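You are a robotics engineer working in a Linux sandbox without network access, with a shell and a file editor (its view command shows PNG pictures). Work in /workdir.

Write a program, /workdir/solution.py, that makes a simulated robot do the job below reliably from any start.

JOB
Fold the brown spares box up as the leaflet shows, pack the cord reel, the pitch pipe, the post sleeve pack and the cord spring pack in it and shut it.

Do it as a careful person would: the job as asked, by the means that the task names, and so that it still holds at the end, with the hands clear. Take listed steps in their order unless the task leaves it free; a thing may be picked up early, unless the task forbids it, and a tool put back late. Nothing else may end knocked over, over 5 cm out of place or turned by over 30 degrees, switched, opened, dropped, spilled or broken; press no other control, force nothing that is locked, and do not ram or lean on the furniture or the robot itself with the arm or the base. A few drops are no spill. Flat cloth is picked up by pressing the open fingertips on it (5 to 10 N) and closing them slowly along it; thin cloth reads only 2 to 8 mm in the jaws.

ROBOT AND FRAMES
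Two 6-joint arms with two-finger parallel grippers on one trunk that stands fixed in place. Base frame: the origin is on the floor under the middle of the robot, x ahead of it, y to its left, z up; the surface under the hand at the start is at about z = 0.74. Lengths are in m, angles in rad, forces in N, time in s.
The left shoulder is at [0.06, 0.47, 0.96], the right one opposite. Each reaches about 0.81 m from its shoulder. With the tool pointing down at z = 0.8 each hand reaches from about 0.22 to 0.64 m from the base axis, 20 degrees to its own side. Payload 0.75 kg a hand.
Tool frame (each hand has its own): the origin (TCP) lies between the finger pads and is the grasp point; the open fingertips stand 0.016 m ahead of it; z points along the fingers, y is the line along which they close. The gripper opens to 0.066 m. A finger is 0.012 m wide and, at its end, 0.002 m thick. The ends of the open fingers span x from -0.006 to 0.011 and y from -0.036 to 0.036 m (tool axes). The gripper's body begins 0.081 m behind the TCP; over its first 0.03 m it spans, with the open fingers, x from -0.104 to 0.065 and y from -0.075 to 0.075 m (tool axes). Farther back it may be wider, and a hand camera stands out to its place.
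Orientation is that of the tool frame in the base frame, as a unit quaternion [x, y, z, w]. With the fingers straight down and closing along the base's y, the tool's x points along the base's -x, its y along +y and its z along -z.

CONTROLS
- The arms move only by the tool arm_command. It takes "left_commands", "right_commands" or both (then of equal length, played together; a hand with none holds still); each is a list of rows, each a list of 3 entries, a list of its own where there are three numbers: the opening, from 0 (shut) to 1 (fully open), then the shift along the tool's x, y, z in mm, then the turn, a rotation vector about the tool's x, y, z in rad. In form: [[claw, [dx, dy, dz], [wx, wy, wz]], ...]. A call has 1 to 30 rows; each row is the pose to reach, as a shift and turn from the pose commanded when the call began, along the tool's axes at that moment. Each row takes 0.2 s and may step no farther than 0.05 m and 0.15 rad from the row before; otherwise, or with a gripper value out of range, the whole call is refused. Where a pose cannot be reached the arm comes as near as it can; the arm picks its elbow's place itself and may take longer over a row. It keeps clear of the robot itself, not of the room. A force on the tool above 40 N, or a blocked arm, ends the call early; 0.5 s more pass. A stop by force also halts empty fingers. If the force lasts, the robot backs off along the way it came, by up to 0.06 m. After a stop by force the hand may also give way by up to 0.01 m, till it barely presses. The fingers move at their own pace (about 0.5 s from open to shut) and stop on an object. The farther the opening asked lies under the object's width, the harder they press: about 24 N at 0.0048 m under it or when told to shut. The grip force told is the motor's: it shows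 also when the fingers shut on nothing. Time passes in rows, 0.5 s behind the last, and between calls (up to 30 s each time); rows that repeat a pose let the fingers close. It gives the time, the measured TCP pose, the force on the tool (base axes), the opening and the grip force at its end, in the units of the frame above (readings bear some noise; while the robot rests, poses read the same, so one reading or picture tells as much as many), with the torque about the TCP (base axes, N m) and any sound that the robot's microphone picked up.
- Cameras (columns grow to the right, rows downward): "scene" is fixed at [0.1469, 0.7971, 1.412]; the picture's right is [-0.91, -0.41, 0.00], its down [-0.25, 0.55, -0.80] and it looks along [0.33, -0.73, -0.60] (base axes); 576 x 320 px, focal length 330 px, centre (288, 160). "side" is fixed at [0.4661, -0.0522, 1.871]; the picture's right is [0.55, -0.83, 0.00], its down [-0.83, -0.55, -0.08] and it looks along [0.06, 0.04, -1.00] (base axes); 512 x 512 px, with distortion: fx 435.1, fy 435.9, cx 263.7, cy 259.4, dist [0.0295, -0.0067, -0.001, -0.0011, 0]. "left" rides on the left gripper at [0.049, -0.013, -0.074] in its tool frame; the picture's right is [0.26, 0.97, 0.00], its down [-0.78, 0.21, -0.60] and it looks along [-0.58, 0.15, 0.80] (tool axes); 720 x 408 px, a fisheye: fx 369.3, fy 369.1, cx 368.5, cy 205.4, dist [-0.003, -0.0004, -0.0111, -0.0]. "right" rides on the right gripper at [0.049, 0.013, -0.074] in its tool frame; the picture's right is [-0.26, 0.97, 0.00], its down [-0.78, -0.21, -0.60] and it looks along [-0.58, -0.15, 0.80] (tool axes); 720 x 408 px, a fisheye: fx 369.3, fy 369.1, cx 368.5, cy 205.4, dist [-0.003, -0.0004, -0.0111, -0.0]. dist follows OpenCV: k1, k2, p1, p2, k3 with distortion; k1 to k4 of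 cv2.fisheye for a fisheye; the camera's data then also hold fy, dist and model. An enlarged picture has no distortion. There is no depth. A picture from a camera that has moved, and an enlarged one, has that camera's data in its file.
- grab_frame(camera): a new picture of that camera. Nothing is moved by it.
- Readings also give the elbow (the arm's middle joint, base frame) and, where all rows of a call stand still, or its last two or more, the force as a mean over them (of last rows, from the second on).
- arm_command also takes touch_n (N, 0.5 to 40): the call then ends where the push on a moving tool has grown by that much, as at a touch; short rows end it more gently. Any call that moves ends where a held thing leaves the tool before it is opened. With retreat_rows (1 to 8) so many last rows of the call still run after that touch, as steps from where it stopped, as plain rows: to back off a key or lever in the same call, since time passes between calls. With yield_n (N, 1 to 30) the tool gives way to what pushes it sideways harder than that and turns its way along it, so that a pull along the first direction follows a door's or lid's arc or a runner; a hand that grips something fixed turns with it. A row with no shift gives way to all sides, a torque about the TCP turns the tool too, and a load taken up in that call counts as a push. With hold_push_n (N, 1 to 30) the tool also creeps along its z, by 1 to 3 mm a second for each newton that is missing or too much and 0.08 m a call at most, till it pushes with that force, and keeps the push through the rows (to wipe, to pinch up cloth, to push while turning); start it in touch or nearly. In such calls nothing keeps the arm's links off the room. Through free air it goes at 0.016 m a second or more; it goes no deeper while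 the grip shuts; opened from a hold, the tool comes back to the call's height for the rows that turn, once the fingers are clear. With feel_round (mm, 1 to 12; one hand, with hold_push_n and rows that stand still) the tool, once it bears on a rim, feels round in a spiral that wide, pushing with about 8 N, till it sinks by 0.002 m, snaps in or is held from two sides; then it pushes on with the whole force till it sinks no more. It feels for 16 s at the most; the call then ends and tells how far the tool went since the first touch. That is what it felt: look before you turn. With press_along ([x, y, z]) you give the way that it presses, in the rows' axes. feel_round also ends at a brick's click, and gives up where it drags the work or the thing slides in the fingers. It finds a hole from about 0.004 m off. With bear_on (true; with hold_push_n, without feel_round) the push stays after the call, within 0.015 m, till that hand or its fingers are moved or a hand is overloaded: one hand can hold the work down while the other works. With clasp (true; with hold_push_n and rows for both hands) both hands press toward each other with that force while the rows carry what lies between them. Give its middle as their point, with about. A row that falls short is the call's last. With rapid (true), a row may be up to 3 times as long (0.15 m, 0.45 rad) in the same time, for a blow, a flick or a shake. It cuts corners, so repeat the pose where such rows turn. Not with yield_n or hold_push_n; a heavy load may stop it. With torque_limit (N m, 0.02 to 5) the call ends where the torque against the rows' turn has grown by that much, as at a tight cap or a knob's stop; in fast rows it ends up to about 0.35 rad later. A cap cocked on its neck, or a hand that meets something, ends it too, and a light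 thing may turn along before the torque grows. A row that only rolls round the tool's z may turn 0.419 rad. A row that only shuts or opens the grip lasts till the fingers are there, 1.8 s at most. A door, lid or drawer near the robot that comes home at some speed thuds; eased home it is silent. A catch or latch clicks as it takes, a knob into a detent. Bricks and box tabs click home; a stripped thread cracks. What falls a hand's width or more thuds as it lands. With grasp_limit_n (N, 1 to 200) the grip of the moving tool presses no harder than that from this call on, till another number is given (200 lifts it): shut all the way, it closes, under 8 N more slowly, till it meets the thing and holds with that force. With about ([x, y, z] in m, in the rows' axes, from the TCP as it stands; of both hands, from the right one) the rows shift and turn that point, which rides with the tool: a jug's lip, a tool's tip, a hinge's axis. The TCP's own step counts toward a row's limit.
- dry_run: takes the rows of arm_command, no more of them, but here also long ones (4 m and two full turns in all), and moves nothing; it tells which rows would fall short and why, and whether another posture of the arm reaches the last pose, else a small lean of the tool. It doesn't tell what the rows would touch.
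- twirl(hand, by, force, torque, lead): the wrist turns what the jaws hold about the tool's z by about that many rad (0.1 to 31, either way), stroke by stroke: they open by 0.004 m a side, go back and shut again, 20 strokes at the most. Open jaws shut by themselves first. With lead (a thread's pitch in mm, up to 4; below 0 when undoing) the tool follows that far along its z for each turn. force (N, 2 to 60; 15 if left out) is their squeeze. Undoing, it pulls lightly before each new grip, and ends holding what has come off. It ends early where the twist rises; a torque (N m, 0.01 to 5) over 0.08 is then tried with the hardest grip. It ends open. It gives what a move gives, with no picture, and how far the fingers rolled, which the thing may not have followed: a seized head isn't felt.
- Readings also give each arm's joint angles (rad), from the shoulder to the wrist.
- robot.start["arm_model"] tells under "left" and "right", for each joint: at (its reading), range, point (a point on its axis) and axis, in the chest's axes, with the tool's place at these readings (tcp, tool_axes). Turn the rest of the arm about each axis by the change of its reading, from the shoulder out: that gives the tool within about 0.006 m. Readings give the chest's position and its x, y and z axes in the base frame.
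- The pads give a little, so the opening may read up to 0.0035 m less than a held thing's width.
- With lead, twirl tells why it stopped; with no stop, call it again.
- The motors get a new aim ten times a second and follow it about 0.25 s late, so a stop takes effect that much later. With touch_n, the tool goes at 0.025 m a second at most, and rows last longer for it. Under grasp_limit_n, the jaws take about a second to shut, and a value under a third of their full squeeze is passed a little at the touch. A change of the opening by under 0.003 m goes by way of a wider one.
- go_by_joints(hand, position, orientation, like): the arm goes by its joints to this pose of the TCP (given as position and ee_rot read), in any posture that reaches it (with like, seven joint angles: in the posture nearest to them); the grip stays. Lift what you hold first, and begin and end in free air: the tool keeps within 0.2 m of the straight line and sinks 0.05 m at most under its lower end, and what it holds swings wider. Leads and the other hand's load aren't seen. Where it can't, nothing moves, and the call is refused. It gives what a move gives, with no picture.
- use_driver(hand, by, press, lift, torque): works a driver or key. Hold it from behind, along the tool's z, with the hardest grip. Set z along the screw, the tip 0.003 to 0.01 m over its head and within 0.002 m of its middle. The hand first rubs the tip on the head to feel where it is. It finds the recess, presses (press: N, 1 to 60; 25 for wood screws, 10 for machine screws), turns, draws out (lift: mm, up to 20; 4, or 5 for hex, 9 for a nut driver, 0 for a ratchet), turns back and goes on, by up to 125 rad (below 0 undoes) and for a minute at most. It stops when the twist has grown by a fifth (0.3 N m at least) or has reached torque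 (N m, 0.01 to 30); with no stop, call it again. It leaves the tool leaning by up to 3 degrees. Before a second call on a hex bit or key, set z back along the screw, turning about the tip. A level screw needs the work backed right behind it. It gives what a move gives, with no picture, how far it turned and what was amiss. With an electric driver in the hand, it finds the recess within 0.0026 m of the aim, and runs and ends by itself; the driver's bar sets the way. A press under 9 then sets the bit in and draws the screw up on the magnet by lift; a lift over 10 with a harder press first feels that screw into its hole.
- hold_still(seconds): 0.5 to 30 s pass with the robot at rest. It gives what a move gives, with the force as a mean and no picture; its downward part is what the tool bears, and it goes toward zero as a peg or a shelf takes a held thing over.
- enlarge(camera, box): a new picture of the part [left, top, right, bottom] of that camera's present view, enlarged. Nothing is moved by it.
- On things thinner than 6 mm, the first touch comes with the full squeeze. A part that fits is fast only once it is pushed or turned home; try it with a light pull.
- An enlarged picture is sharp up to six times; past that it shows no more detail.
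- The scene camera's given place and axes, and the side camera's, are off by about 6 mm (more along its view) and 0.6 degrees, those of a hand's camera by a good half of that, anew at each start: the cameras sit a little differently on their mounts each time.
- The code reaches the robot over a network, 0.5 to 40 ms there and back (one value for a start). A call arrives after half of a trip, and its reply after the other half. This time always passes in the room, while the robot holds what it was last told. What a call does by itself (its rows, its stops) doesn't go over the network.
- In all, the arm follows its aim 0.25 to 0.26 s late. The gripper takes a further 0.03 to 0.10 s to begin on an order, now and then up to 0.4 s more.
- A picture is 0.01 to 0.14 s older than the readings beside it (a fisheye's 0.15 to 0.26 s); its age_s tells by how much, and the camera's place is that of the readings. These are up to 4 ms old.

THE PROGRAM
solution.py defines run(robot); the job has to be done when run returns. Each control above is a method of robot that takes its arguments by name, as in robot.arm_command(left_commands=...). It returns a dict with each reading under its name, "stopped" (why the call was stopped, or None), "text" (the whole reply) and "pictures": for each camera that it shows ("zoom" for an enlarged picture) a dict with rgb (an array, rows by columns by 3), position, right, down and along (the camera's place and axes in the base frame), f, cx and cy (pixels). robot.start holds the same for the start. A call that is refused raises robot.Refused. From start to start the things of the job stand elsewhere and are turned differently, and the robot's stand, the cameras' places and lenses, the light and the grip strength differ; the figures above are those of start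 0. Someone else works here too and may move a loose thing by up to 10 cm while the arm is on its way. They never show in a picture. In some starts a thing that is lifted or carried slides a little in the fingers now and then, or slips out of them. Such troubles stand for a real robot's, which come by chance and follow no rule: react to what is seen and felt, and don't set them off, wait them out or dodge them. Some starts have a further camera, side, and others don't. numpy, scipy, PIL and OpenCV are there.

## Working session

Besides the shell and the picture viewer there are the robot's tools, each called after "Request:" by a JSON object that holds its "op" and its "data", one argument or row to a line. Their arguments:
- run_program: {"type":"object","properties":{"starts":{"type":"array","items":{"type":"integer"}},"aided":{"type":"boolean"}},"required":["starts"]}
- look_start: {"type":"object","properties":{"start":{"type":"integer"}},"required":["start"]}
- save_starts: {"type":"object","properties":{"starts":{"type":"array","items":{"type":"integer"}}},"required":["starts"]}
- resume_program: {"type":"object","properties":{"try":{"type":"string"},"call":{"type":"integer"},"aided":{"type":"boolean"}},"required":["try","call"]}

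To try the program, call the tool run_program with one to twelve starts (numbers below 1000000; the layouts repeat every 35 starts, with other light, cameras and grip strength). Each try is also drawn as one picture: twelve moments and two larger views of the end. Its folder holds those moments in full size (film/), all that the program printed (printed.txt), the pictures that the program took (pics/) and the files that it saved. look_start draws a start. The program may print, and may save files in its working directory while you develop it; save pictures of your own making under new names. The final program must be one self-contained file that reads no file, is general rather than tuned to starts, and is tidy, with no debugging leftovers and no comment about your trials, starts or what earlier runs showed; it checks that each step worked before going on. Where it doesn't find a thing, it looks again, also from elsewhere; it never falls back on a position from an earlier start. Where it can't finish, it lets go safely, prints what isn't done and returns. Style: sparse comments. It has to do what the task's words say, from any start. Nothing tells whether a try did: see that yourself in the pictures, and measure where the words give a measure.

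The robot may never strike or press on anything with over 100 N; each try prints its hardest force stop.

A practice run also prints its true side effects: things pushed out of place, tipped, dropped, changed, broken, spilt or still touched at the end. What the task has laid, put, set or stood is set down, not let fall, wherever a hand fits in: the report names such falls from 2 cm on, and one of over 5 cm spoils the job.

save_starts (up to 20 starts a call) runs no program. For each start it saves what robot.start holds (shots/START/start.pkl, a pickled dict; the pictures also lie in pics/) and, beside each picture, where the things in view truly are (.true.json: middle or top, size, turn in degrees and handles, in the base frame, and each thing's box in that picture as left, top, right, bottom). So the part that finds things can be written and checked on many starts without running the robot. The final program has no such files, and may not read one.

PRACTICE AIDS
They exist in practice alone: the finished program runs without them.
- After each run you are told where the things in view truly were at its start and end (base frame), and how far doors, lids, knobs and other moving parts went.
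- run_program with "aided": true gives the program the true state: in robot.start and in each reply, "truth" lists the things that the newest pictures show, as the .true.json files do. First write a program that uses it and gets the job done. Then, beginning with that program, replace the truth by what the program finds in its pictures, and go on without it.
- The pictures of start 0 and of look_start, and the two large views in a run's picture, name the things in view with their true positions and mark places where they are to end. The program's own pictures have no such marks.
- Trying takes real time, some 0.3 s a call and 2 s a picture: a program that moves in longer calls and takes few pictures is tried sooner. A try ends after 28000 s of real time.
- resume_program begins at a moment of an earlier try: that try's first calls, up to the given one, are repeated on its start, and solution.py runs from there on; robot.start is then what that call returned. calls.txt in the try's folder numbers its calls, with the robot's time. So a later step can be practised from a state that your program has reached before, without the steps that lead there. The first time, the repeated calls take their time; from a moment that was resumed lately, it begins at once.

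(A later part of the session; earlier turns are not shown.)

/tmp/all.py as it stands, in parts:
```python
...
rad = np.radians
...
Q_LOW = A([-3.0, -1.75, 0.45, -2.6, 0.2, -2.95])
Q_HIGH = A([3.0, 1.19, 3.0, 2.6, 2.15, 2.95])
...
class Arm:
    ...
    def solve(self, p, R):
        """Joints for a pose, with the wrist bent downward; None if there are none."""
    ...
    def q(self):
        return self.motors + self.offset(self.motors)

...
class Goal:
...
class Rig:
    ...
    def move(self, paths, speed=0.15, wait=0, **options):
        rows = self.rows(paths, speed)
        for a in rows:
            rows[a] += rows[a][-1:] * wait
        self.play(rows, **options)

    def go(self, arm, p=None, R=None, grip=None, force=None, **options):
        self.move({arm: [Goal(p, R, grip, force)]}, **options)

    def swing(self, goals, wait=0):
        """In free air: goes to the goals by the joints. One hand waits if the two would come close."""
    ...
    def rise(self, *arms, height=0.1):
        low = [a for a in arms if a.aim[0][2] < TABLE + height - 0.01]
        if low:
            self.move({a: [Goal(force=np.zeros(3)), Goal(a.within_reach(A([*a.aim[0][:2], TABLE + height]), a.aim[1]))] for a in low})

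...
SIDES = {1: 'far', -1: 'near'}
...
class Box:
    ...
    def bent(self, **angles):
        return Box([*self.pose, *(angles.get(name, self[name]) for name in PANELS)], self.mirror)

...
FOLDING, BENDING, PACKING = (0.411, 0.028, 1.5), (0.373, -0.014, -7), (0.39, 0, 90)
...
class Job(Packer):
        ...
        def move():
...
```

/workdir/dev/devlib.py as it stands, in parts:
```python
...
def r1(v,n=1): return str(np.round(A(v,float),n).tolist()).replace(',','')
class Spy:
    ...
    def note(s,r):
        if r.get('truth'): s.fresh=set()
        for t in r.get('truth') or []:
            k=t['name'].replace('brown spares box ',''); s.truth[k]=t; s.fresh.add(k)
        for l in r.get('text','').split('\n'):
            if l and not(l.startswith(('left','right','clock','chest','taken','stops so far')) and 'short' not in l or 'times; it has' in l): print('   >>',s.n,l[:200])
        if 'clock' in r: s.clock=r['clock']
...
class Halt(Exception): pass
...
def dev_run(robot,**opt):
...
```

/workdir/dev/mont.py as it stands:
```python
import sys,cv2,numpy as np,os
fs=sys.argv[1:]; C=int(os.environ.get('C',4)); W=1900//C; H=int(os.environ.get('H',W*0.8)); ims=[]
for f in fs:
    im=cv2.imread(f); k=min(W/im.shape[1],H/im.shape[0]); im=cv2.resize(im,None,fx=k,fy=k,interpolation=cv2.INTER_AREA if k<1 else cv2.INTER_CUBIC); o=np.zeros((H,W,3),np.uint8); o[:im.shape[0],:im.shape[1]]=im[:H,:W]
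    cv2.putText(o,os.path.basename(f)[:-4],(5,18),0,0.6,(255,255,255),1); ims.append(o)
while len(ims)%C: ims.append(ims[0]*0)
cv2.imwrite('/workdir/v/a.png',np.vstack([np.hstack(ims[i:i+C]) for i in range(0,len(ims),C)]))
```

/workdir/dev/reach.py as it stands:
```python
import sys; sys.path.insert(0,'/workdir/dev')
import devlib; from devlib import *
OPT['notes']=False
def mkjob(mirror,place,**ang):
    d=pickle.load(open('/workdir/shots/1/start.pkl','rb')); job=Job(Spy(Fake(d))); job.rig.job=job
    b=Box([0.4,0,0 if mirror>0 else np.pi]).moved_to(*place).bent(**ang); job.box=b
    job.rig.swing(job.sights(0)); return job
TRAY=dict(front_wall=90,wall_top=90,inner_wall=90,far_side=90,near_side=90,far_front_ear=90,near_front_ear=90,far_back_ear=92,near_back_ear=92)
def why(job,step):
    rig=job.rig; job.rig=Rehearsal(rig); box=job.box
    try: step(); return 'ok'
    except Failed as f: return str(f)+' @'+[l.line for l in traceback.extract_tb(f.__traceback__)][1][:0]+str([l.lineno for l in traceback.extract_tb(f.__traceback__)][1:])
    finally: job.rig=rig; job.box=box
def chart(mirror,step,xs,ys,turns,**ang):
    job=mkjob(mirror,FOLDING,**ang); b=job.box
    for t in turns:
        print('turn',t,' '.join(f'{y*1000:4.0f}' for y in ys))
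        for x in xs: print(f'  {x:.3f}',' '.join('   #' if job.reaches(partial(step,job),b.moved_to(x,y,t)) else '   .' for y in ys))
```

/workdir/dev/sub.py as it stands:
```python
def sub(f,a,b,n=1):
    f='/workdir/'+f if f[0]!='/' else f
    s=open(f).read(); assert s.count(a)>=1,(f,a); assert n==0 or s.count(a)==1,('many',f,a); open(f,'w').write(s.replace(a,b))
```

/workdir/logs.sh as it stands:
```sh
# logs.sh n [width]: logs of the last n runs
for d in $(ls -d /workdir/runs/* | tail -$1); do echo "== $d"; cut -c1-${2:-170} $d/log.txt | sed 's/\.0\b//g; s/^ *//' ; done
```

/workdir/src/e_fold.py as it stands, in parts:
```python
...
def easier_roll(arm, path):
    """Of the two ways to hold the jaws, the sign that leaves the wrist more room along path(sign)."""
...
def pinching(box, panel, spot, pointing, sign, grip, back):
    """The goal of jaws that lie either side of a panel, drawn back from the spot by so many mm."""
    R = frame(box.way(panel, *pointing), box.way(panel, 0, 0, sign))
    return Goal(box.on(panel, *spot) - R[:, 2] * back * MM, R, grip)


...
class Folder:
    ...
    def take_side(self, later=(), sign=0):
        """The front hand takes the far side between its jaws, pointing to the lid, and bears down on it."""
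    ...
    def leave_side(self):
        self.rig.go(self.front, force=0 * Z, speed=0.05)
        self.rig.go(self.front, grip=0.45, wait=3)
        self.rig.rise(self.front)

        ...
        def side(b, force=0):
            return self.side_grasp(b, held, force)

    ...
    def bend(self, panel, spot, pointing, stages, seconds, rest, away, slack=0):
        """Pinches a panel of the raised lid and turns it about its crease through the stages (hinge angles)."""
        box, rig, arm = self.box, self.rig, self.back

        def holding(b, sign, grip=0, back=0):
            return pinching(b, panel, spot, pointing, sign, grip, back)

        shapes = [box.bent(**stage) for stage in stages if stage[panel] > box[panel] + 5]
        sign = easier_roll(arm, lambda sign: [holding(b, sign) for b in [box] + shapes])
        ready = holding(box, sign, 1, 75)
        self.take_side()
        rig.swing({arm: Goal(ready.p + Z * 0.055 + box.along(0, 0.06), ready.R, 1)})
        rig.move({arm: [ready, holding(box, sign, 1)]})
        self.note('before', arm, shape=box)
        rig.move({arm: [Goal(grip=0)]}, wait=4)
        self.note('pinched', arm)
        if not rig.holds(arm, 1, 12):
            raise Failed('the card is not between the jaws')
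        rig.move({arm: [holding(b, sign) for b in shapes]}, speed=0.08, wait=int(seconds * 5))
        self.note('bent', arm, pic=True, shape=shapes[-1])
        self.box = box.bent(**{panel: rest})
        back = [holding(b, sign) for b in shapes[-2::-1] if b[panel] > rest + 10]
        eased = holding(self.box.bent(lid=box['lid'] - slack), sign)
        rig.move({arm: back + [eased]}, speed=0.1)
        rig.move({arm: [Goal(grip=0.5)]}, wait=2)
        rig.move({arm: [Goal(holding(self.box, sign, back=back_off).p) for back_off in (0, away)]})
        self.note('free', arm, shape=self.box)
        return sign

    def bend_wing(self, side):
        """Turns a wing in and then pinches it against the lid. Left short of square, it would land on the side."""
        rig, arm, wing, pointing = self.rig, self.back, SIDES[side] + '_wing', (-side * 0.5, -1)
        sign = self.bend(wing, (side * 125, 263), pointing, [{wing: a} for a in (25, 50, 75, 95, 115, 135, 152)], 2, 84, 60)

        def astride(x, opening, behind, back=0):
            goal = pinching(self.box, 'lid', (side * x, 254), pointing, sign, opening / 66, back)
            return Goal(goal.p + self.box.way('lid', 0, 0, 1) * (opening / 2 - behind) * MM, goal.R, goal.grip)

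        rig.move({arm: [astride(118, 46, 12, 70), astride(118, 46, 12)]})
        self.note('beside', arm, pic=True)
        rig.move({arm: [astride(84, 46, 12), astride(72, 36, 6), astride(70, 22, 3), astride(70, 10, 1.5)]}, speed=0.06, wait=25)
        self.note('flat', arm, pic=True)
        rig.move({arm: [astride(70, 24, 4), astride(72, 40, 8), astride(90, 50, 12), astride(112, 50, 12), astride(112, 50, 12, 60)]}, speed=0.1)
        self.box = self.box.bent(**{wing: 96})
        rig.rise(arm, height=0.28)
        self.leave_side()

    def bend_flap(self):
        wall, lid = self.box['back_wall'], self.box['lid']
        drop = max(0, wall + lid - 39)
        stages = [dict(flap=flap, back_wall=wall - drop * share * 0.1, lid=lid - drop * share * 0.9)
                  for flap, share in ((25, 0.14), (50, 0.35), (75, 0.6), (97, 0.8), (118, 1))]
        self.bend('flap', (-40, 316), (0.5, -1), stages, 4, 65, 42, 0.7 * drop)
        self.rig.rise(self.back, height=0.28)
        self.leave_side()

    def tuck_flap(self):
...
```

Request:
{"op": "resume_program", "data": {
  "try": "078_start2",
  "call": 431,
  "aided": true
}}

```text
start 2: the program ran to its end; ended at 1202 s after 439 calls; force stops 0; side effects: none; picture: runs/084_start2/film.png
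truly, at the start (base frame, m): brown spares box middle [0.395, 0.125, 0.741], turned 154.0 degrees; cord reel middle [0.444, 0.397, 0.751], turned -47.0 degrees; brown spares box inside top [0.394, 0.123, 0.743], turned 154.0 degrees; pitch pipe middle [0.598, 0.412, 0.749], turned -116.0 degrees; post sleeve pack middle [0.476, -0.25, 0.75], turned -134.0 degrees; cord spring pack middle [0.608, -0.254, 0.749], turned -126.0 degrees; brown spares box inner wall middle [0.47, 0.277, 0.741], turned to -0.0 degrees (shut 90.0, open 0.0); brown spares box wall top middle [0.458, 0.251, 0.741], turned to -0.0 degrees (shut 90.0, open 0.0); brown spares box front wall middle [0.445, 0.225, 0.741], turned to -0.0 degrees (shut 90.0, open 0.0); brown spares box right front ear middle [0.335, 0.279, 0.741], turned to -0.0 degrees (shut 90.0, open 0.0); brown spares box lid middle [0.298, -0.072, 0.741], turned to -0.0 degrees (shut 90.0, open 0.0); brown spares box left lid wing middle [0.397, -0.124, 0.741], turned to 0.0 degrees (shut 90.0, open 0.0); brown spares box back wall middle [0.345, 0.024, 0.741], turned to -0.0 degrees (shut 90.0, open 0.0); brown spares box left back ear middle [0.455, -0.03, 0.741], turned to 0.0 degrees (shut 90.0, open 0.0); brown spares box lid flap middle [0.253, -0.164, 0.741], turned to 0.0 degrees (shut 90.0, open 0.0); brown spares box left front ear middle [0.554, 0.172, 0.741], turned to -0.0 degrees (shut 90.0, open 0.0)
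truly, at the end (base frame, m): brown spares box middle [0.376, -0.016, 0.741], turned 174.0 degrees; cord reel middle [0.41, -0.051, 0.754], turned -158.0 degrees; brown spares box inside top [0.376, -0.018, 0.743], turned 174.0 degrees; pitch pipe middle [0.415, 0.009, 0.752], turned 128.0 degrees; post sleeve pack middle [0.325, -0.037, 0.753], turned 172.0 degrees; cord spring pack middle [0.335, 0.022, 0.752], turned 173.0 degrees; brown spares box lid flap middle [0.355, -0.207, 0.939], turned to 52.3 degrees (shut 90.0, open 0.0); brown spares box right lid wing middle [0.265, -0.151, 0.86], turned to 80.8 degrees (shut 90.0, open 0.0); brown spares box wall top middle [0.386, 0.067, 0.793], turned to 87.9 degrees (shut 90.0, open 0.0); brown spares box lid middle [0.358, -0.177, 0.848], turned to 18.8 degrees (shut 90.0, open 0.0); brown spares box front wall middle [0.386, 0.07, 0.767], turned to 89.4 degrees (shut 90.0, open 0.0); brown spares box inner wall middle [0.385, 0.063, 0.768], turned to 91.3 degrees (shut 90.0, open 0.0); brown spares box left front ear middle [0.453, 0.059, 0.767], turned to 89.6 degrees (shut 90.0, open 0.0); brown spares box right front ear middle [0.319, 0.074, 0.767], turned to 89.6 degrees (shut 90.0, open 0.0); brown spares box left lid wing middle [0.454, -0.173, 0.86], turned to 81.6 degrees (shut 90.0, open 0.0); brown spares box right back ear middle [0.3, -0.089, 0.767], turned to 94.5 degrees (shut 90.0, open 0.0)
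truly, parts that move: brown spares box inner wall turns from 90 (shut) to 0 (open) degrees: -0 at the start, -0 to 110 on the way, 91.3 at the end; brown spares box wall top turns from 90 (shut) to 0 (open) degrees: -0 at the start, -0 to 98.2 on the way, 87.9 at the end; brown spares box front wall turns from 90 (shut) to 0 (open) degrees: -0 at the start, -0 to 90.5 on the way, 89.4 at the end; brown spares box right front ear turns from 90 (shut) to 0 (open) degrees: -0 at the start, -43.1 to 156.7 on the way, 89.6 at the end; brown spares box lid turns from 90 (shut) to 0 (open) degrees: -0 at the start, -0.2 to 41.8 on the way, 18.8 at the end; brown spares box left lid wing turns from 90 (shut) to 0 (open) degrees: 0 at the start, -0.2 to 149.2 on the way, 81.6 at the end; brown spares box back wall turns from 90 (shut) to 0 (open) degrees: -0 at the start, -0.4 to 91.3 on the way, 43 at the end; brown spares box left back ear turns from 90 (shut) to 0 (open) degrees: 0 at the start, -39.6 to 159.5 on the way, 92.9 at the end
not done: moving the box into reach (it did not stay as it was put)
```

```bash
cd /workdir; ./logs.sh 1 175 | grep -v "width \|near: \|found"
```

```text
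== /workdir/runs/084_start2
resumed /workdir/runs/078_start2/state_0431.pkl
[431] t=650 real=984 folding the far wing in
[440] side taken: p [95 -36 30] err [-1.2 -0.5 1.3] F [-1 1 -1] w 1.9 N 33 BW=43 d[4.4 0.1 -0.1]
[444] before: p [124 179 150] err [-1.4 0.1 -0.1] F [3 -1 3] w 65.9 N 0  d[3.4 1.1 0.6]
[446] pinched: p [123 179 148] err [-2.4 0.1 -1.9] F [0 1 3] w 1.9 N 33 lid=20 d[3.4 2.1 0.9]
[449] bent: p [65 168 155] err [2.1 3.1 -1.6] F [7 -6 -2] w 1.9 N 33 FWG=149 flap=-31 d[2.4 2.1 -0.1]
[453] free: p [97 151 223] err [-0.9 0.3 -1.4] F [-1 0 -5] w 32.7 N 0 flap=-14 d[3.4 3.1 0]
[455] beside: p [119 164 147] err [0.7 -1 0.3] F [3 -1 3] w 45.9 N 0 flap=-14 d[3.4 3.1 0]
[458] flat: p [74 175 143] err [3.8 2.7 -0.1] F [9 -5 -3] w 10.5 N 1 FWG=101 flap=-14 d[-2.6 9.1 -5.4]
[467] t=701 fit [366.5 -18.2 170] err [-6.5 0.8 -0.1] BW=42 lid=14(17) flap=-10(-14) FWG=81(82) n=428/492 mis=0.002
[467] t=701 real=1087 folding the near wing in
[476] side taken: p [98 -33 32] err [1 2.6 3.7] F [2 1 0] w 1.9 N 33  d[5.5 -0.8 -0]
[481] before: p [-124 195 140] err [0.5 1.7 -0.7] F [-1 7 1] w 65.9 N 0 lid=17 flap=-14 d[4.5 0.2 -0]
[483] pinched: p [-124 193 139] err [0.6 0.1 -1.6] F [0 8 1] w 1.9 N 33 lid=17 flap=-14 d[4.5 0.2 0.1]
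[486] bent: p [-62 181 149] err [0.5 0.2 -0.4] F [1 -1 3] w 1.9 N 33 lid=19 flap=-25 NW=148 d[1.5 2.2 -1]
[490] free: p [-97 173 218] err [1.1 0.1 -0.6] F [1 1 -5] w 32.7 N 0 flap=-14 NW=81 d[3.5 0.2 0.1]
[492] beside: p [-119 180 140] err [-1 1.1 0.4] F [-1 7 2] w 45.9 N 0 flap=-14 NW=81 d[3.5 1.2 -0]
[495] flat: p [-72 187 132] err [-1.5 1.2 -2.6] F [-0 -5 -1] w 9.7 N 0 lid=18 flap=-14 NW=95 d[8.5 -3.8 4]
[505] t=763 fit [364.9 -17.8 170.4] err [-6.1 0.2 0.3] BW=41 lid=13(17) flap=-9(-14) NW=88(81) n=464/533 mis=0.002
[505] t=763 real=1212 moving the box into reach
[514] side taken: p [97 -37 27] err [0.4 -1.1 -1.1] F [5 4 1] w 1.9 N 33 BW=38 d[6.1 -1.2 0.2]
[523] t=782 fit [370.2 -13.7 181.1] err [-5.8 0.3 -0.3] NW=88(81) n=442/560 mis=0.002
[523] t=782 real=1246 folding the flap in
[531] side taken: p [98 -35 30] err [1 0.7 1.9] F [4 4 0] w 1.9 N 33 BW=38 d[6.8 -0.3 -0.4]
[535] before: p [-38 232 177] err [1.6 -0.5 -0.5] F [-6 2 1] w 65.9 N 0 lid=17 flap=-14 NW=81 d[6.8 1.7 -0.4]
[537] pinched: p [-37 231 178] err [3.5 -1.1 0.7] F [-3 2 2] w 1.9 N 33 lid=17 NW=81 d[6.8 1.7 -0.4]
[540] bent: p [-40 236 142] err [0.5 -2 -0.4] F [-1 4 1] w 1.9 N 33 flap=113 NW=81 d[4.8 -1.3 0.3]
[544] free: p [-58 197 213] err [0.4 0.8 -0.3] F [-0 1 -5] w 32.7 N 0 NW=81 d[5.8 0.7 -0.4]
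[552] t=820 fit [371.6 -14 180.9] err [-6.4 -0 -0.5] BW=33 lid=13(15) flap=62(63) NW=88(81) n=469/582 mis=0.002
[552] t=820 real=1321 moving the box into reach
[561] side taken: p [96 -35 29] err [-0 1 1] F [5 4 0] w 1.9 N 33  d[5.4 -1 0.5]
[570] t=844 fit [392 0.1 270.4] err [-6 1.1 0.4] NW=88(81) n=458/614 mis=0.003
[570] t=844 real=1367 packing the cord reel
[595] t=876 fit [392.3 -0.1 270.4] err [-5.7 0.9 -0.1] NW=88(81) n=470/592 mis=0.004
[595] t=876 real=1429 packing the pitch pipe
[616] t=906 fit [392.3 0.3 270.4] err [-5.7 1.3 -0.1] NW=88(81) n=454/601 mis=0.004
[616] t=906 real=1480 packing the post sleeve pack
[634] t=930 fit [391.6 -0.2 270.3] err [-6.4 0.8 -0.2] NW=88(81) n=446/634 mis=0.008
[634] t=930 real=1527 packing the cord spring pack
[657] t=958 fit [391.6 -0.1 270.4] err [-6.4 0.9 -0.1] NW=88(81) n=450/628 mis=0.005
[657] t=958 real=1577 moving the box into reach
[663] side taken: p [96 -36 28] err [-0.4 0.5 -0.8] F [1 -1 4] w 1.9 N 33  d[6.4 -0.9 0.1]
[672] t=982 fit [373.4 -15.3 174.3] err [-5.6 -0.3 0.3] NW=88(81) n=472/587 mis=0.003
[672] t=982 real=1622 raising the back wall and the lid
[682] side taken: p [98 -36 29] err [1.3 0 0.5] F [-10 -6 3] w 1.9 N 33  d[6.6 0.3 -0.3]
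[686] before: p [-28 236 166] err [1.7 0.6 -1.5] F [-0 -2 3] w 59.7 N 0 NW=81 d[6.6 0.3 0.2]
[688] pinched: p [-28 236 164] err [2.1 0.2 -3.1] F [1 -2 0] w 1.9 N 33 NW=81 d[6.6 0.3 0.2]
[690] 50: p [-29 163 213] err [0.9 0.5 -2.3] F [-2 8 -5] w 1.9 N 33 lid=18 flap=40 NW=81 d[5.6 0.3 -0.3]
[692] 70: p [-29 80 229] err [1 2.3 -2.1] F [-6 15 -5] w 1.9 N 33 lid=23 flap=22 NW=81 d[6.6 0.3 0.2]
[695] held: p [-29 78 229] err [0.9 0.4 -1.7] F [-3 8 -3] w 1.9 N 33 lid=22 flap=22 NW=81 d[6.6 0.3 0.2]
[699] free: p [-43 166 241] err [-1.4 -0.3 -1.6] F [-4 8 -3] w 39.7 N 0 lid=17 flap=52 NW=81 d[6.6 0.3 0.2]
[708] t=1030 fit [373.8 -15.5 174.3] err [-6.2 -0.5 -0.2] BW=48 lid=12(17) flap=52(52) NW=88(81) n=485/580 mis=0.005
[708] t=1030 real=1723 shutting the lid
[720] behind: p [-1 153 42] err [-1.4 1.5 -1.5] F [3 -0 -5] w 0 N 26 lid=19 BW=50 NW=81 d[6.2 0.5 -0.2]
[722] 52 32: p [-0 122 58] err [-0.3 0.3 -0.7] F [-5 4 3] w 0 N 26 lid=21 BW=57 NW=81 d[6.2 0.5 -0.2]
[724] 68 37: p [-0 102 65] err [-0.5 -1.2 -0.9] F [-2 3 -1] w 0 N 26 lid=21 BW=72 NW=81 d[6.2 0.5 -0.2]
[726] 85 41: p [-0 82 65] err [-0.4 -0.2 -1.4] F [-5 6 4] w 0 N 26 lid=22 BW=89 NW=81 d[6.2 0.5 -0.2]
[728] 90 45: p [-0 77 64] err [-0.2 1.9 -2.6] F [-5 11 6] w 0 N 26 lid=34 BW=91 NW=81 d[6.2 0.5 -0.2]
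[730] 90 54: p [1 73 63] err [1.3 5.8 -5.4] F [-6 16 7] w 0 N 26 lid=40 BW=91 FBE=98 NBE=98 NW=81 d[8.2 2.5 -0.2]
[732] 90 62: p [6 69 63] err [5.6 11.3 -7] F [-7 22 8] w 0 N 26 lid=39 BW=91 FBE=111 NBE=111 NW=81 d[12.2 6.5 0.2]
[736] above: p [0 -47 147] err [0.4 -0.8 0.9] F [11 11 0] w 37 N 0 lid=19 BW=64 NW=81 d[11.2 52.5 -0.2]
[738] caught: p [-0 -66 100] err [-0 -2.1 -3.5] F [1 2 4] w 37 N 0 lid=19 BW=64 NW=81 d[11.2 52.5 -0.2]
[740] backed: p [-1 87 44] err [-1.2 -0.1 -2.1] F [-5 5 4] w 0 N 26 lid=20 BW=51 NW=81 d[11.2 52.5 -0.2]
[742] 70 85: p [-1 -53 96] err [-0.6 2.9 -1.7] F [-8 -9 1] w 37 N 0 lid=20 BW=52 NW=81 d[11.2 52.5 -0.2]
[744] 70 106: p [-3 -44 95] err [-3.2 7.2 0.1] F [-9 -9 0] w 37 N 0 lid=20 BW=52 NW=81 d[11.2 52.5 -0.2]
[746] 75 108: p [-3 -46 85] err [-2.7 7.2 1.6] F [9 9 -2] w 37 N 0 lid=20 BW=52 NW=81 d[11.2 52.5 -0.2]
[748] 80.5 104: p [-2 -51 71] err [-2.2 5.5 1] F [10 8 -3] w 37 N 0 lid=20 BW=52 NW=81 d[11.2 52.5 -0.2]
[749] deep: p [-2 -51 71] err [-2.2 5.5 1] F [10 8 -3] w 37 N 0 lid=20 BW=52 NW=81 d[11.2 52.5 -0.2]
[750] stop: p [-1 82 47] err [-1.4 -4.5 0.4] F [-4 2 2] w 0 N 26 lid=20 BW=52 NW=81 d[11.2 52.5 -0.2]
[752] eased: p [-1 -61 69] err [-1 -0.1 -2.1] F [9 7 -3] w 37 N 0 lid=20 BW=52 d[11.2 52.5 -0.2]
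[753] stop: p [0 83 47] err [0.3 -4.1 0.2] F [-1 1 2] w 0 N 26 lid=20 BW=52 d[11.2 52.5 -0.2]
[755] turned: p [-0 -64 68] err [-0.4 -0.6 -2.2] F [-8 -9 0] w 37 N 0 lid=20 BW=52 d[11.2 52.5 -0.2]
[759] pressed: p [0 -62 53] err [0.2 -0.1 -1.3] F [-4 -4 1] w 37 N 0 lid=20 BW=52 d[11.2 52.5 -0.2]
[761] free: p [1 -60 80] err [1 -0.3 1.9] F [-0 -2 -4] w 37 N 0 lid=20 BW=48 NW=81 d[11.2 52.5 -0.2]
[767] t=1089 fit [376.6 38.6 172] err [-5.4 0.6 -0] BW=14 lid=57(19) flap=88(52) NW=88(81) n=459/585 mis=0.003
[767] t=1089 real=1849 moving the box into reach
[774] side taken: p [98 -36 30] err [1.1 0.5 1.6] F [9 3 0] w 1.9 N 33 BW=45 flap=52 d[5.4 -0.6 0]
[783] t=1108 fit [373.7 -13.6 173.2] err [-4.3 -0.6 0.7] lid=57(19) flap=88(52) NW=88(81) n=378/548 mis=0.005
[783] t=1108 real=1881 moving the box into reach
[788] side taken: p [97 -35 27] err [0.9 0.9 -1.4] F [5 2 7] w 1.9 N 33 BW=44 flap=52 d[5.3 -0.4 -0.5]
[797] t=1124 fit [374.6 -14.7 173.7] err [-4.4 -0.7 0.3] lid=57(19) flap=88(52) NW=88(81) n=374/540 mis=0.004
[797] t=1124 real=1916 moving the box into reach
[804] side taken: p [97 -36 29] err [0.7 -0.3 0.7] F [9 6 0] w 1.9 N 33 BW=44 flap=52 d[4.4 0.7 -0.3]
[813] t=1141 fit [375 -15.6 173.6] err [-4 -0.6 0.9] lid=57(19) flap=88(52) NW=88(81) n=378/554 mis=0.004
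[813] t=1141 real=1949 moving the box into reach
[822] side taken: p [96 -37 27] err [-0.1 -1.3 -1.5] F [0 -0 4] w 1.9 N 33 BW=44 d[4 -0.4 -0.3]
[831] t=1160 fit [373.8 -16.6 173.9] err [-4.2 -0.6 0.6] lid=57(19) flap=88(52) NW=88(81) n=373/527 mis=0.004
[831] t=1160 real=1986 moving the box into reach
[840] side taken: p [96 -36 30] err [-0 -0.1 1.7] F [7 5 -0] w 1.9 N 33 BW=44 d[4.2 0.6 -0.6]
[849] t=1179 fit [372 -15 173.8] err [-5 1 0.3] lid=57(19) flap=88(52) NW=88(81) n=375/527 mis=0.004
[849] t=1179 real=2019 moving the box into reach
[857] side taken: p [96 -36 29] err [-0.2 0.1 0.7] F [13 8 -0] w 1.9 N 33 BW=43 d[5 -1 -0.3]
[866] t=1198 fit [371.1 -15.4 173.7] err [-4.9 0.6 0.2] lid=57(19) flap=88(52) NW=88(81) n=377/529 mis=0.004
Traceback (most recent call last):
File "/tmp/all.py", line 1689, in bring
self.repeat('moving the box into reach', move, there, tries=6)
~~~~~~~~~~~^^^^^^^^^^^^^^^^^^^^^^^^^^^^^^^^^^^^^^^^^^^^^^^^^^^
File "/tmp/all.py", line 1667, in repeat
raise Failed(reason or 'it did not stay as it was put')
devlib.Failed: it did not stay as it was put
not done: moving the box into reach (it did not stay as it was put) t=1202 real=2062
```

```bash
cd /workdir
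for d in runs/078_* runs/077_*; do echo $d $(stat -c %y $d/cal_00*.pk | head -1 | cut -c12-19) $(stat -c %y $d/log.txt | cut -c12-19) $(tail -1 $d/log.txt | grep -o "t=.*"); done; ls runs/084_start2/pics | grep zoom.png | head -12 | tr '\n' ' '; nproc; uptime
```

```text
runs/078_start1 15:39:40 16:05:32 t=879 real=1660
runs/078_start2 15:39:42 16:12:28 t=1119 real=2077
runs/078_start3 15:39:46 16:05:28 t=885 real=1657
runs/078_start4 15:40:09 15:58:44 t=639 real=1216
runs/078_start6 15:39:42 16:10:58 t=1046 real=1985
runs/078_start7 15:40:09 16:07:39 t=985 real=1754
runs/077_start1 15:02:06 15:18:19 t=698 real=1070
runs/077_start10 15:01:56 15:23:58 t=919 real=1412
runs/077_start2 15:02:04 15:27:26 t=1110 real=1619
runs/077_start3 15:01:55 15:17:56 t=674 real=1049
478_zoom.png 496_zoom.png 502_zoom.png 505_zoom.png 514_zoom.png 533_zoom.png 539_zoom.png 542_zoom.png 552_zoom.png 570_zoom.png 587_zoom.png 599_zoom.png 2
 18:48:30 up 14:16,  0 users,  load average: 0.00, 0.01, 0.00
```

```bash
cd /workdir && C=3 python3 dev/mont.py runs/084_start2/pics/{496,502,505,533,539,542}_zoom.png
```

```text
(no output)
```

View /workdir/v/a.png

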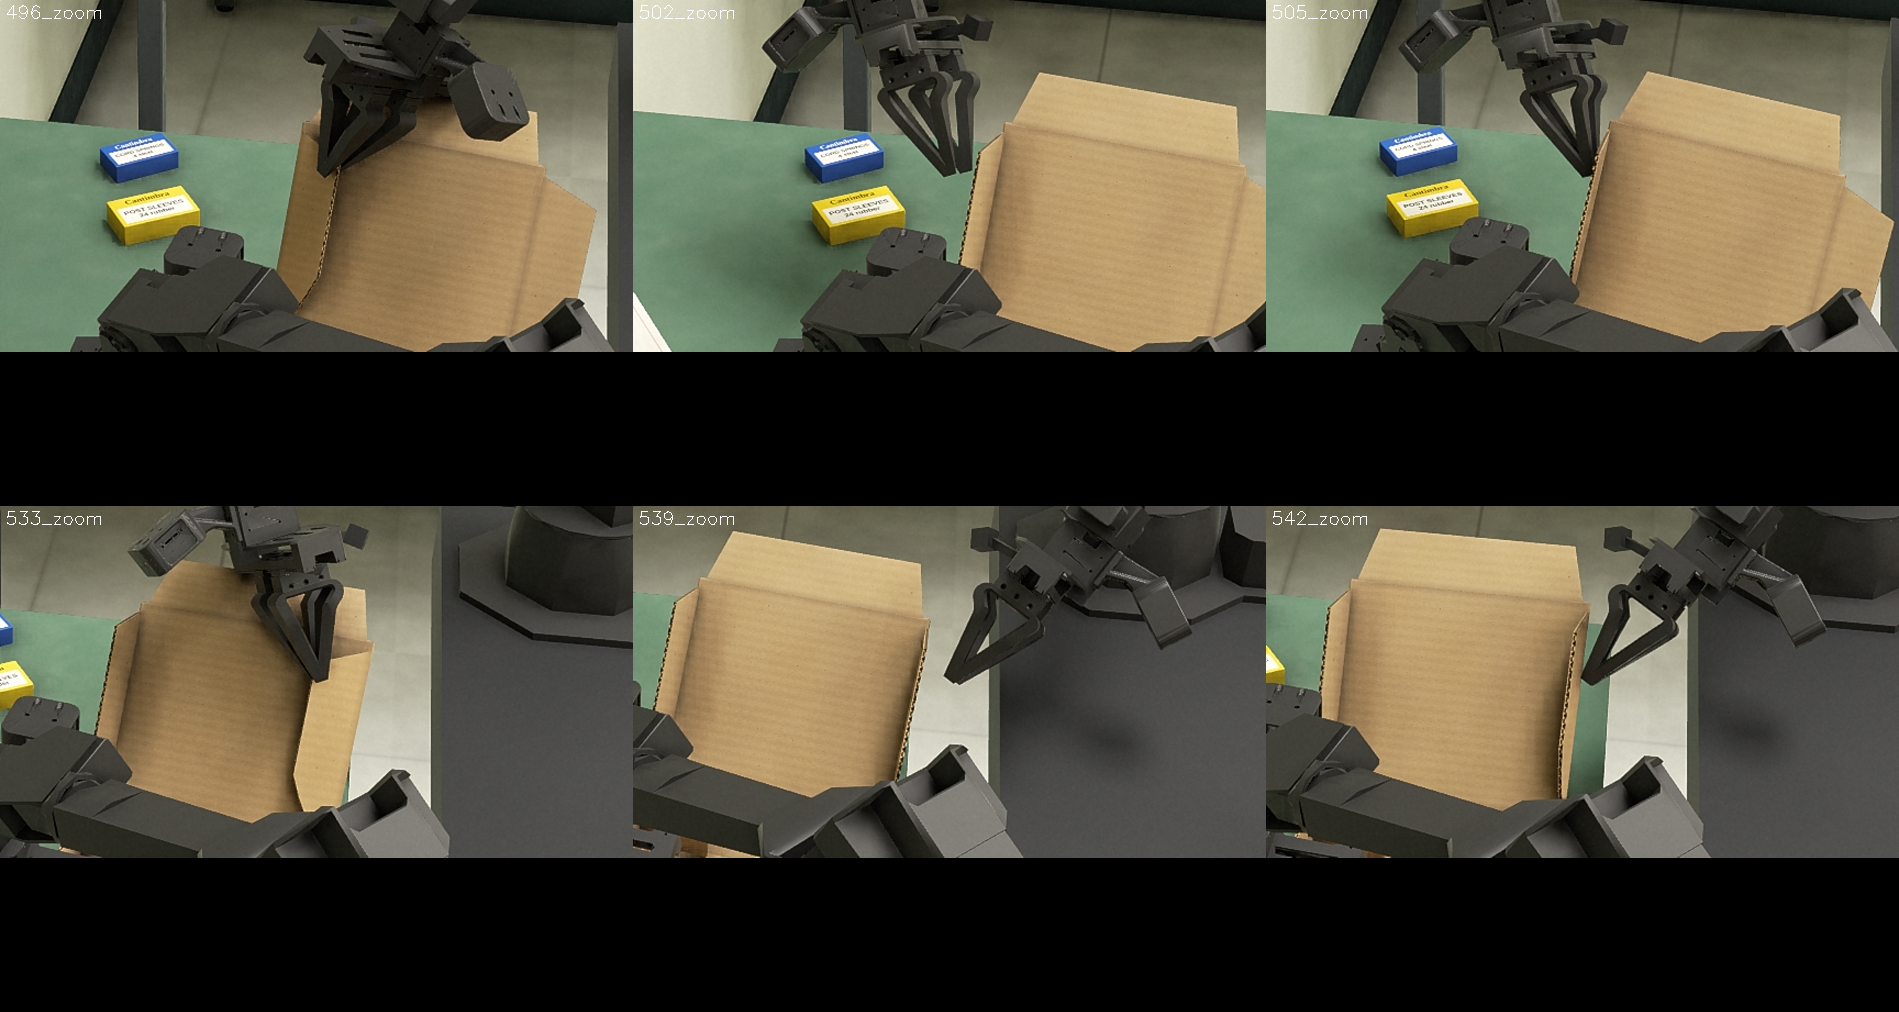

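```bash
cd /workdir && cp dev/old/src_083/e_fold.py src/e_fold.py && cat src/*.py > /tmp/all.py && cat > solution.py <<'EOF'
import sys; sys.path.insert(0,'/workdir/dev')
from devlib import *
def trial(job,side,spot,slant,angles,hold=0):
    box,rig,arm=job.box,job.rig,job.back; wing=SIDES[side]+'_wing'; pointing=(-side*slant,-1); spot=(side*spot[0],spot[1])
    def holding(a,sign,grip=0,back=0): return pinching(box.bent(**{wing:a}),wing,spot,pointing,sign,grip,back)
    a0=box[wing]; way=[a for a in(25,50,75,95,115,135,147) if a>a0+5]
    sign=easier_roll(arm,lambda s:[holding(a,s) for a in[a0]+way+angles]); ready=holding(a0,sign,0.7,70)
    print('TRIAL',spot,slant)
    rig.swing({arm:Goal(ready.p+Z*0.03,ready.R,0.7)}); rig.move({arm:[ready,holding(a0,sign,0.7)]}); rig.move({arm:[Goal(grip=0)]},wait=4)
    rig.move({arm:[holding(a,sign) for a in way]},speed=0.08)
    for a in angles:
        rig.move({arm:[holding(a,sign)]},speed=0.05,wait=2); job.note(a,arm,pic=True)
    if hold: rig.go(arm,wait=hold*5); job.note('held',arm,pic=True)
    rig.move({arm:[holding(a,sign) for a in(147,135,115,94)]},speed=0.1); rig.move({arm:[Goal(grip=0.5)]},wait=2)
    rig.move({arm:[holding(94,sign,0.5,60)]}); job.note('free',arm); job.box=box.bent(**{wing:93})
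def first(job):
    job.take_side()
    for spot,slant,hold in(((125,263),0.5,6),((127,266),0.9,6),((127,266),0.25,6),((127,268),1.6,6)):
        try: trial(job,1,spot,slant,[158,165,172],hold)
        except Stopped: raise
        except Failed as f: print(f)
    raise Halt()
def run(robot): dev_run(robot,trust=False,pics=True,notes=True,first=first)
EOF
```

```text
(no output)
```

Request:
{"op": "resume_program", "data": {
  "try": "078_start2",
  "call": 431,
  "aided": true
}}

```text
start 2: the program ran to its end; ended at 743 s after 62 calls; force stops 0; side effects: spares box left side is still touched; picture: runs/085_start2/film.png
truly, at the start (base frame, m): brown spares box middle [0.395, 0.125, 0.741], turned 154.0 degrees; cord reel middle [0.444, 0.397, 0.751], turned -47.0 degrees; brown spares box inside top [0.394, 0.123, 0.743], turned 154.0 degrees; pitch pipe middle [0.598, 0.412, 0.749], turned -116.0 degrees; post sleeve pack middle [0.476, -0.25, 0.75], turned -134.0 degrees; cord spring pack middle [0.608, -0.254, 0.749], turned -126.0 degrees; brown spares box inner wall middle [0.47, 0.277, 0.741], turned to -0.0 degrees (shut 90.0, open 0.0); brown spares box wall top middle [0.458, 0.251, 0.741], turned to -0.0 degrees (shut 90.0, open 0.0); brown spares box front wall middle [0.445, 0.225, 0.741], turned to -0.0 degrees (shut 90.0, open 0.0); brown spares box right front ear middle [0.335, 0.279, 0.741], turned to -0.0 degrees (shut 90.0, open 0.0); brown spares box lid middle [0.298, -0.072, 0.741], turned to -0.0 degrees (shut 90.0, open 0.0); brown spares box left lid wing middle [0.397, -0.124, 0.741], turned to 0.0 degrees (shut 90.0, open 0.0); brown spares box back wall middle [0.345, 0.024, 0.741], turned to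 -0.0 degrees (shut 90.0, open 0.0); brown spares box left back ear middle [0.455, -0.03, 0.741], turned to 0.0 degrees (shut 90.0, open 0.0); brown spares box lid flap middle [0.253, -0.164, 0.741], turned to 0.0 degrees (shut 90.0, open 0.0); brown spares box left front ear middle [0.554, 0.172, 0.741], turned to -0.0 degrees (shut 90.0, open 0.0)
truly, at the end (base frame, m): brown spares box middle [0.373, -0.016, 0.745], turned 169.0 degrees; cord reel middle [0.444, 0.449, 0.751], turned -39.0 degrees; brown spares box inside top [0.373, -0.018, 0.746], turned 169.0 degrees; pitch pipe middle [0.598, 0.412, 0.749], turned -116.0 degrees; post sleeve pack middle [0.561, -0.343, 0.75], turned -148.0 degrees; cord spring pack middle [0.59, -0.435, 0.749], turned -144.0 degrees; brown spares box left side middle [0.468, -0.034, 0.773], turned to 89.4 degrees (shut 90.0, open 0.0); brown spares box left front ear middle [0.454, 0.054, 0.773], turned to 89.6 degrees (shut 90.0, open 0.0); brown spares box inner wall middle [0.387, 0.062, 0.771], turned to 90.6 degrees (shut 90.0, open 0.0); brown spares box wall top middle [0.387, 0.066, 0.796], turned to 88.6 degrees (shut 90.0, open 0.0); brown spares box front wall middle [0.388, 0.069, 0.771], turned to 89.4 degrees (shut 90.0, open 0.0); brown spares box left back ear middle [0.425, -0.109, 0.772], turned to 93.1 degrees (shut 90.0, open 0.0); brown spares box left lid wing middle [0.428, -0.203, 0.849], turned to 92.1 degrees (shut 90.0, open 0.0); brown spares box lid flap middle [0.322, -0.267, 0.905], turned to 1.2 degrees (shut 90.0, open 0.0); brown spares box lid middle [0.337, -0.199, 0.83], turned to 14.8 degrees (shut 90.0, open 0.0); brown spares box back wall middle [0.353, -0.123, 0.758], turned to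 32.1 degrees (shut 90.0, open 0.0)
truly, parts that move: brown spares box inner wall turns from 90 (shut) to 0 (open) degrees: -0 at the start, -0 to 90.6 on the way, 90.6 at the end; brown spares box wall top turns from 90 (shut) to 0 (open) degrees: -0 at the start, -0 to 88.6 on the way, 88.6 at the end; brown spares box front wall turns from 90 (shut) to 0 (open) degrees: -0 at the start, -0 to 89.4 on the way, 89.4 at the end; brown spares box right front ear turns from 90 (shut) to 0 (open) degrees: -0 at the start, -0 to -0 on the way, -0 at the end; brown spares box lid turns from 90 (shut) to 0 (open) degrees: -0 at the start, -0 to 26.3 on the way, 14.8 at the end; brown spares box left lid wing turns from 90 (shut) to 0 (open) degrees: 0 at the start, -0.1 to 154.3 on the way, 92.1 at the end; brown spares box back wall turns from 90 (shut) to 0 (open) degrees: -0 at the start, -0 to 45 on the way, 32.1 at the end; brown spares box left back ear turns from 90 (shut) to 0 (open) degrees: 0 at the start, 0 to 93.1 on the way, 93.1 at the end
halted
```

```bash
cd /workdir; ./logs.sh 1 175 | grep -v "width \|near: \|found"
```

```text
== /workdir/runs/085_start2
resumed /workdir/runs/084_start2/state_0431.pkl
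[439] side taken: p [97 -35 30] err [0.5 1.2 1.7] F [8 5 0] w 1.9 N 33 BW=43 d[5.4 0.1 -0.1]
TRIAL (125, 263) 0.5
[447] 158: p [63 172 153] err [1.4 3.7 -2.3] F [7 -7 -1] w 2.2 N 33 FWG=153 BW=43 flap=-35 d[3.4 0.1 0.4]
[449] 165: p [63 176 151] err [2.5 4.9 -2.6] F [7 -5 -2] w 3.5 N 33 lid=14 FWG=154 BW=44 flap=-32 d[3.4 0.1 0.4]
[451] 172: p [63 182 149] err [3.2 6.8 -2.7] F [7 -5 -1] w 4.9 N 33 lid=10 FWG=154 flap=-27 d[3.4 0.1 0.6]
[454] held: p [62 182 150] err [2.9 7.1 -2.5] F [5 -3 -3] w 5.1 N 32 lid=9 FWG=154 flap=-25 d[3.4 0.1 0.9]
[458] free: p [87 151 223] err [-1.1 0.2 -1.6] F [-1 1 -6] w 32.7 N 0 FWG=92 BW=40 d[5.4 2.1 -0.1]
TRIAL (127, 266) 0.9
[464] 158: p [60 168 158] err [0 -0.3 -0.3] F [4 -8 -2] w 0 N 26 BW=37 d[5.4 2.1 -1.1]
[466] 165: p [59 172 156] err [0.4 -0 -0.4] F [2 -9 -3] w 0 N 26 BW=35 d[5.4 2.1 -0.1]
[468] 172: p [57 176 154] err [0.1 0.1 -0.9] F [2 -8 -2] w 0 N 26 BW=32 d[5.4 2.1 -0.1]
[471] held: p [57 177 154] err [-0.1 1.3 -1.1] F [2 -4 -2] w 0 N 26 BW=32 d[5.4 2.1 -0.1]
[475] free: p [86 135 226] err [-0.7 1.3 -0.7] F [-8 11 -3] w 32.9 N 0 BW=32 d[5.4 3.1 -1.1]
TRIAL (127, 266) 0.25
[482] 158: p [60 170 158] err [-0 0.9 -0.9] F [6 -6 -0] w 0 N 26 BW=32 d[5.4 3.1 -1.1]
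[484] 165: p [59 174 156] err [0.4 1.3 -1.1] F [6 -6 -1] w 0 N 26 BW=32 d[5.4 3.1 -1.1]
[486] 172: p [57 177 153] err [-0.4 0.7 -1.4] F [6 -6 -1] w 0 N 26 BW=32 d[5.4 3.1 -1.1]
[489] held: p [57 178 153] err [-0.8 1.9 -1.4] F [4 -4 -1] w 0 N 26 BW=32 d[5.4 3.1 -1.1]
[493] free: p [90 163 226] err [1 -0.2 -1.3] F [-1 1 -5] w 32.9 N 0 BW=32 d[5.4 3.1 -1.1]
TRIAL (127, 268) 1.6
the right hand does not reach [ 0.434 -0.147  1.   ]
halted t=743 real=154
```

```bash
cd /workdir && cat > /tmp/e.py <<'EOF'
import sys; sys.path.insert(0,'/workdir/dev')
from sub import sub
f='/workdir/src/e_fold.py'
sub(f,"""        self.note('free', arm, shape=self.box)
        rig.rise(arm, height=0.28)
        self.leave_side()

    def bend_wing(self, side):
        wing = SIDES[side] + '_wing'
        self.bend(wing, (side * 125, 263), (-side * 0.5, -1), [{wing: a} for a in (25, 50, 75, 95, 115, 135, 147, 158)], 8, 92, 70)
""","""        self.note('free', arm, shape=self.box)
        return sign

    def bend_wing(self, side):
        \"\"\"Turns a wing in and then pinches it against the lid. Left short of square, it would land on the side.\"\"\"
        rig, arm, wing, pointing = self.rig, self.back, SIDES[side] + '_wing', (-side * 0.5, -1)
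        sign = self.bend(wing, (side * 125, 263), pointing, [{wing: a} for a in (25, 50, 75, 95, 115, 135, 147, 157)], 4, 94, 60)

        def astride(angle, loose=0, back=0):
            half = rad(180 - angle) / 2
            opening = 62 * np.sin(half) + 3 / np.cos(half) + loose
            middle = self.box.bent(**{wing: -np.degrees(half)})
            return pinching(middle, wing, (side * (97 - 31 * np.cos(half)), 252), pointing, sign, opening / 66, back)

        rig.move({arm: [astride(90, 16, 75), astride(90, 16)]})
        self.note('beside', arm, pic=True)
        for a in 95,110,125,145,166:
            rig.move({arm: [astride(a)]}, speed=0.05, wait=2)
            self.note(a, arm, pic=True)
        rig.go(arm, wait=25)
        self.note('flat', arm, pic=True)
        rig.move({arm: [astride(angle, 4) for angle in (145, 125, 110)] + [astride(100, 16), astride(100, 16, 70)]}, speed=0.08)
        self.box = self.box.bent(**{wing: 96})
        rig.rise(arm, height=0.28)
        self.leave_side()
""")
sub(f,"""4, 65, 42, 0.7 * drop)
""","""4, 65, 42, 0.7 * drop)
        self.rig.rise(self.back, height=0.28)
        self.leave_side()
""")
EOF
python3 /tmp/e.py; cat src/*.py > /tmp/all.py; cat > /tmp/t.py <<'EOF'
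import sys; sys.path.insert(0,'/workdir/dev')
from reach import *
for m in(1,):
  for name,step in(('far',lambda j:j.bend_wing(1)),('near',lambda j:j.bend_wing(-1))):
    print(m,name); chart(m,step,[0.36,0.373,0.385],[-0.034,-0.014,0.006,0.03],[-15,-7,1],**TRAY,back_wall=40,lid=20,flap=-10)
    j=mkjob(m,BENDING,**TRAY,back_wall=40,lid=20,flap=-10); print(why(j,partial(step,j)))
EOF
python3 /tmp/t.py; cat > solution.py <<'EOF'
import sys; sys.path.insert(0,'/workdir/dev')
from devlib import *
def run(robot): dev_run(robot,trust=False,pics=True,notes=True,stop='flap in')
EOF
```

```text
1 far
turn -15  -34  -14    6   30
  0.360    #    #    #    #
  0.373    #    #    #    #
  0.385    .    #    #    #
turn -7  -34  -14    6   30
  0.360    #    #    #    #
  0.373    #    #    #    #
  0.385    #    #    #    #
turn 1  -34  -14    6   30
  0.360    .    .    .    .
  0.373    .    .    .    .
  0.385    .    .    .    .
ok
1 near
turn -15  -34  -14    6   30
  0.360    #    #    #    #
  0.373    .    .    #    #
  0.385    .    .    .    #
turn -7  -34  -14    6   30
  0.360    .    .    .    .
  0.373    .    .    .    .
  0.385    .    .    .    .
turn 1  -34  -14    6   30
  0.360    .    .    .    .
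  0.373    .    .    .    .
  0.385    .    .    .    .
the left hand does not reach [0.246 0.217 0.931] @[4, 1330, 323, 271]
```

```bash
cd /workdir && cat > /tmp/t.py <<'EOF'
import sys; sys.path.insert(0,'/workdir/dev')
from reach import *
import devlib
devlib.Q_LOW[:]=-9; devlib.Q_HIGH[:]=9
for BW,L in((40,20),(30,15),(48,27)):
  j=mkjob(1,BENDING,**TRAY,back_wall=BW,lid=L,flap=-10); arm=j.back
  for side in(1,-1):
    wing=SIDES[side]+'_wing'
    for slant in(0.5,0.25,0):
      o=[]
      for v,back in((-45,75),(-45,0),(-30,0),(-7,0)):
        g=pinching(j.box.bent(**{wing:v}),wing,(side*75,252),(-side*slant,-1),1,0,back); q=arm.solve(g.p,g.R)
        o.append('None' if q is None else r1(q[2:],2))
      print(BW,L,side,slant,*o)
EOF
python3 /tmp/t.py
```

```text
40 20 1 0.5 [1.66 -0.91 1.38 2.54] [1.73 -1.0 1.21 2.59] [1.64 -0.88 1.28 2.73] [1.53 -0.71 1.37 2.96]
40 20 1 0.25 [1.76 -0.79 1.18 2.4] [1.8 -0.87 1.0 2.45] [1.77 -0.8 1.05 2.65] [1.72 -0.69 1.1 2.95]
40 20 1 0 [1.84 -0.56 0.99 2.14] [1.86 -0.63 0.8 2.19] [1.88 -0.64 0.79 2.47] [1.91 -0.65 0.78 2.89]
40 20 -1 0.5 [2.78 -1.73 0.19 -1.73] [2.67 -2.77 0.36 -0.71] [2.64 2.94 0.24 -0.46] [2.56 1.57 0.23 0.46]
40 20 -1 0.25 [2.57 -0.75 0.46 -2.64] [2.53 -1.39 0.25 -2.04] [2.51 -1.1 0.19 -2.61] [2.48 -0.35 0.2 2.51]
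40 20 -1 0 [2.32 -0.52 0.79 -2.82] [2.34 -0.67 0.54 -2.7] [2.34 -0.69 0.54 -2.94] [2.35 -0.7 0.54 2.97]
30 15 1 0.5 [1.77 -1.09 1.46 2.94] [1.83 -1.22 1.32 2.99] [1.76 -1.09 1.34 3.13] [1.69 -0.92 1.35 -2.92]
30 15 1 0.25 [1.93 -1.06 1.24 2.87] [1.95 -1.2 1.08 2.94] [1.92 -1.12 1.1 3.13] [1.89 -1.0 1.09 -2.86]
30 15 1 0 [2.07 -0.99 0.97 2.72] [2.05 -1.14 0.8 2.82] [2.07 -1.15 0.8 3.1] [2.09 -1.17 0.8 -2.74]
30 15 -1 0.5 [3.04 -2.27 0.99 -0.77] [2.85 -2.68 1.07 -0.62] [2.85 -2.9 0.91 -0.82] [2.81 3.08 0.6 -1.03]
30 15 -1 0.25 [2.85 -1.66 0.75 -1.42] [2.75 -2.24 0.72 -0.99] [2.75 -2.32 0.63 -1.23] [2.73 -2.35 0.47 -1.65]
30 15 -1 0 [2.61 -1.11 0.8 -1.98] [2.58 -1.54 0.59 -1.65] [2.58 -1.55 0.6 -1.89] [2.59 -1.56 0.61 -2.26]
48 27 1 0.5 [1.42 -0.68 1.41 2.12] [1.52 -0.73 1.22 2.16] [1.42 -0.64 1.35 2.33] [1.27 -0.5 1.51 2.59]
48 27 1 0.25 [1.47 -0.48 1.29 1.96] [1.55 -0.51 1.1 1.98] [1.51 -0.48 1.17 2.21] [1.45 -0.4 1.26 2.54]
48 27 1 0 [1.49 -0.21 1.21 1.72] [1.57 -0.23 1.02 1.73] [1.6 -0.23 1.01 2.0] [1.63 -0.23 0.99 2.41]
48 27 -1 0.5 [2.44 0.21 0.42 2.54] [2.39 0.42 0.17 2.34] [2.35 0.72 0.32 1.76] [2.25 0.7 0.57 1.38]
48 27 -1 0.25 [2.21 -0.07 0.72 2.87] [2.23 -0.09 0.47 2.88] [2.21 0.06 0.51 2.47] [2.17 0.19 0.61 1.95]
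48 27 -1 0 [1.95 -0.16 1.05 2.98] [2.03 -0.18 0.82 3.0] [2.03 -0.18 0.81 2.75] [2.05 -0.19 0.81 2.36]
```

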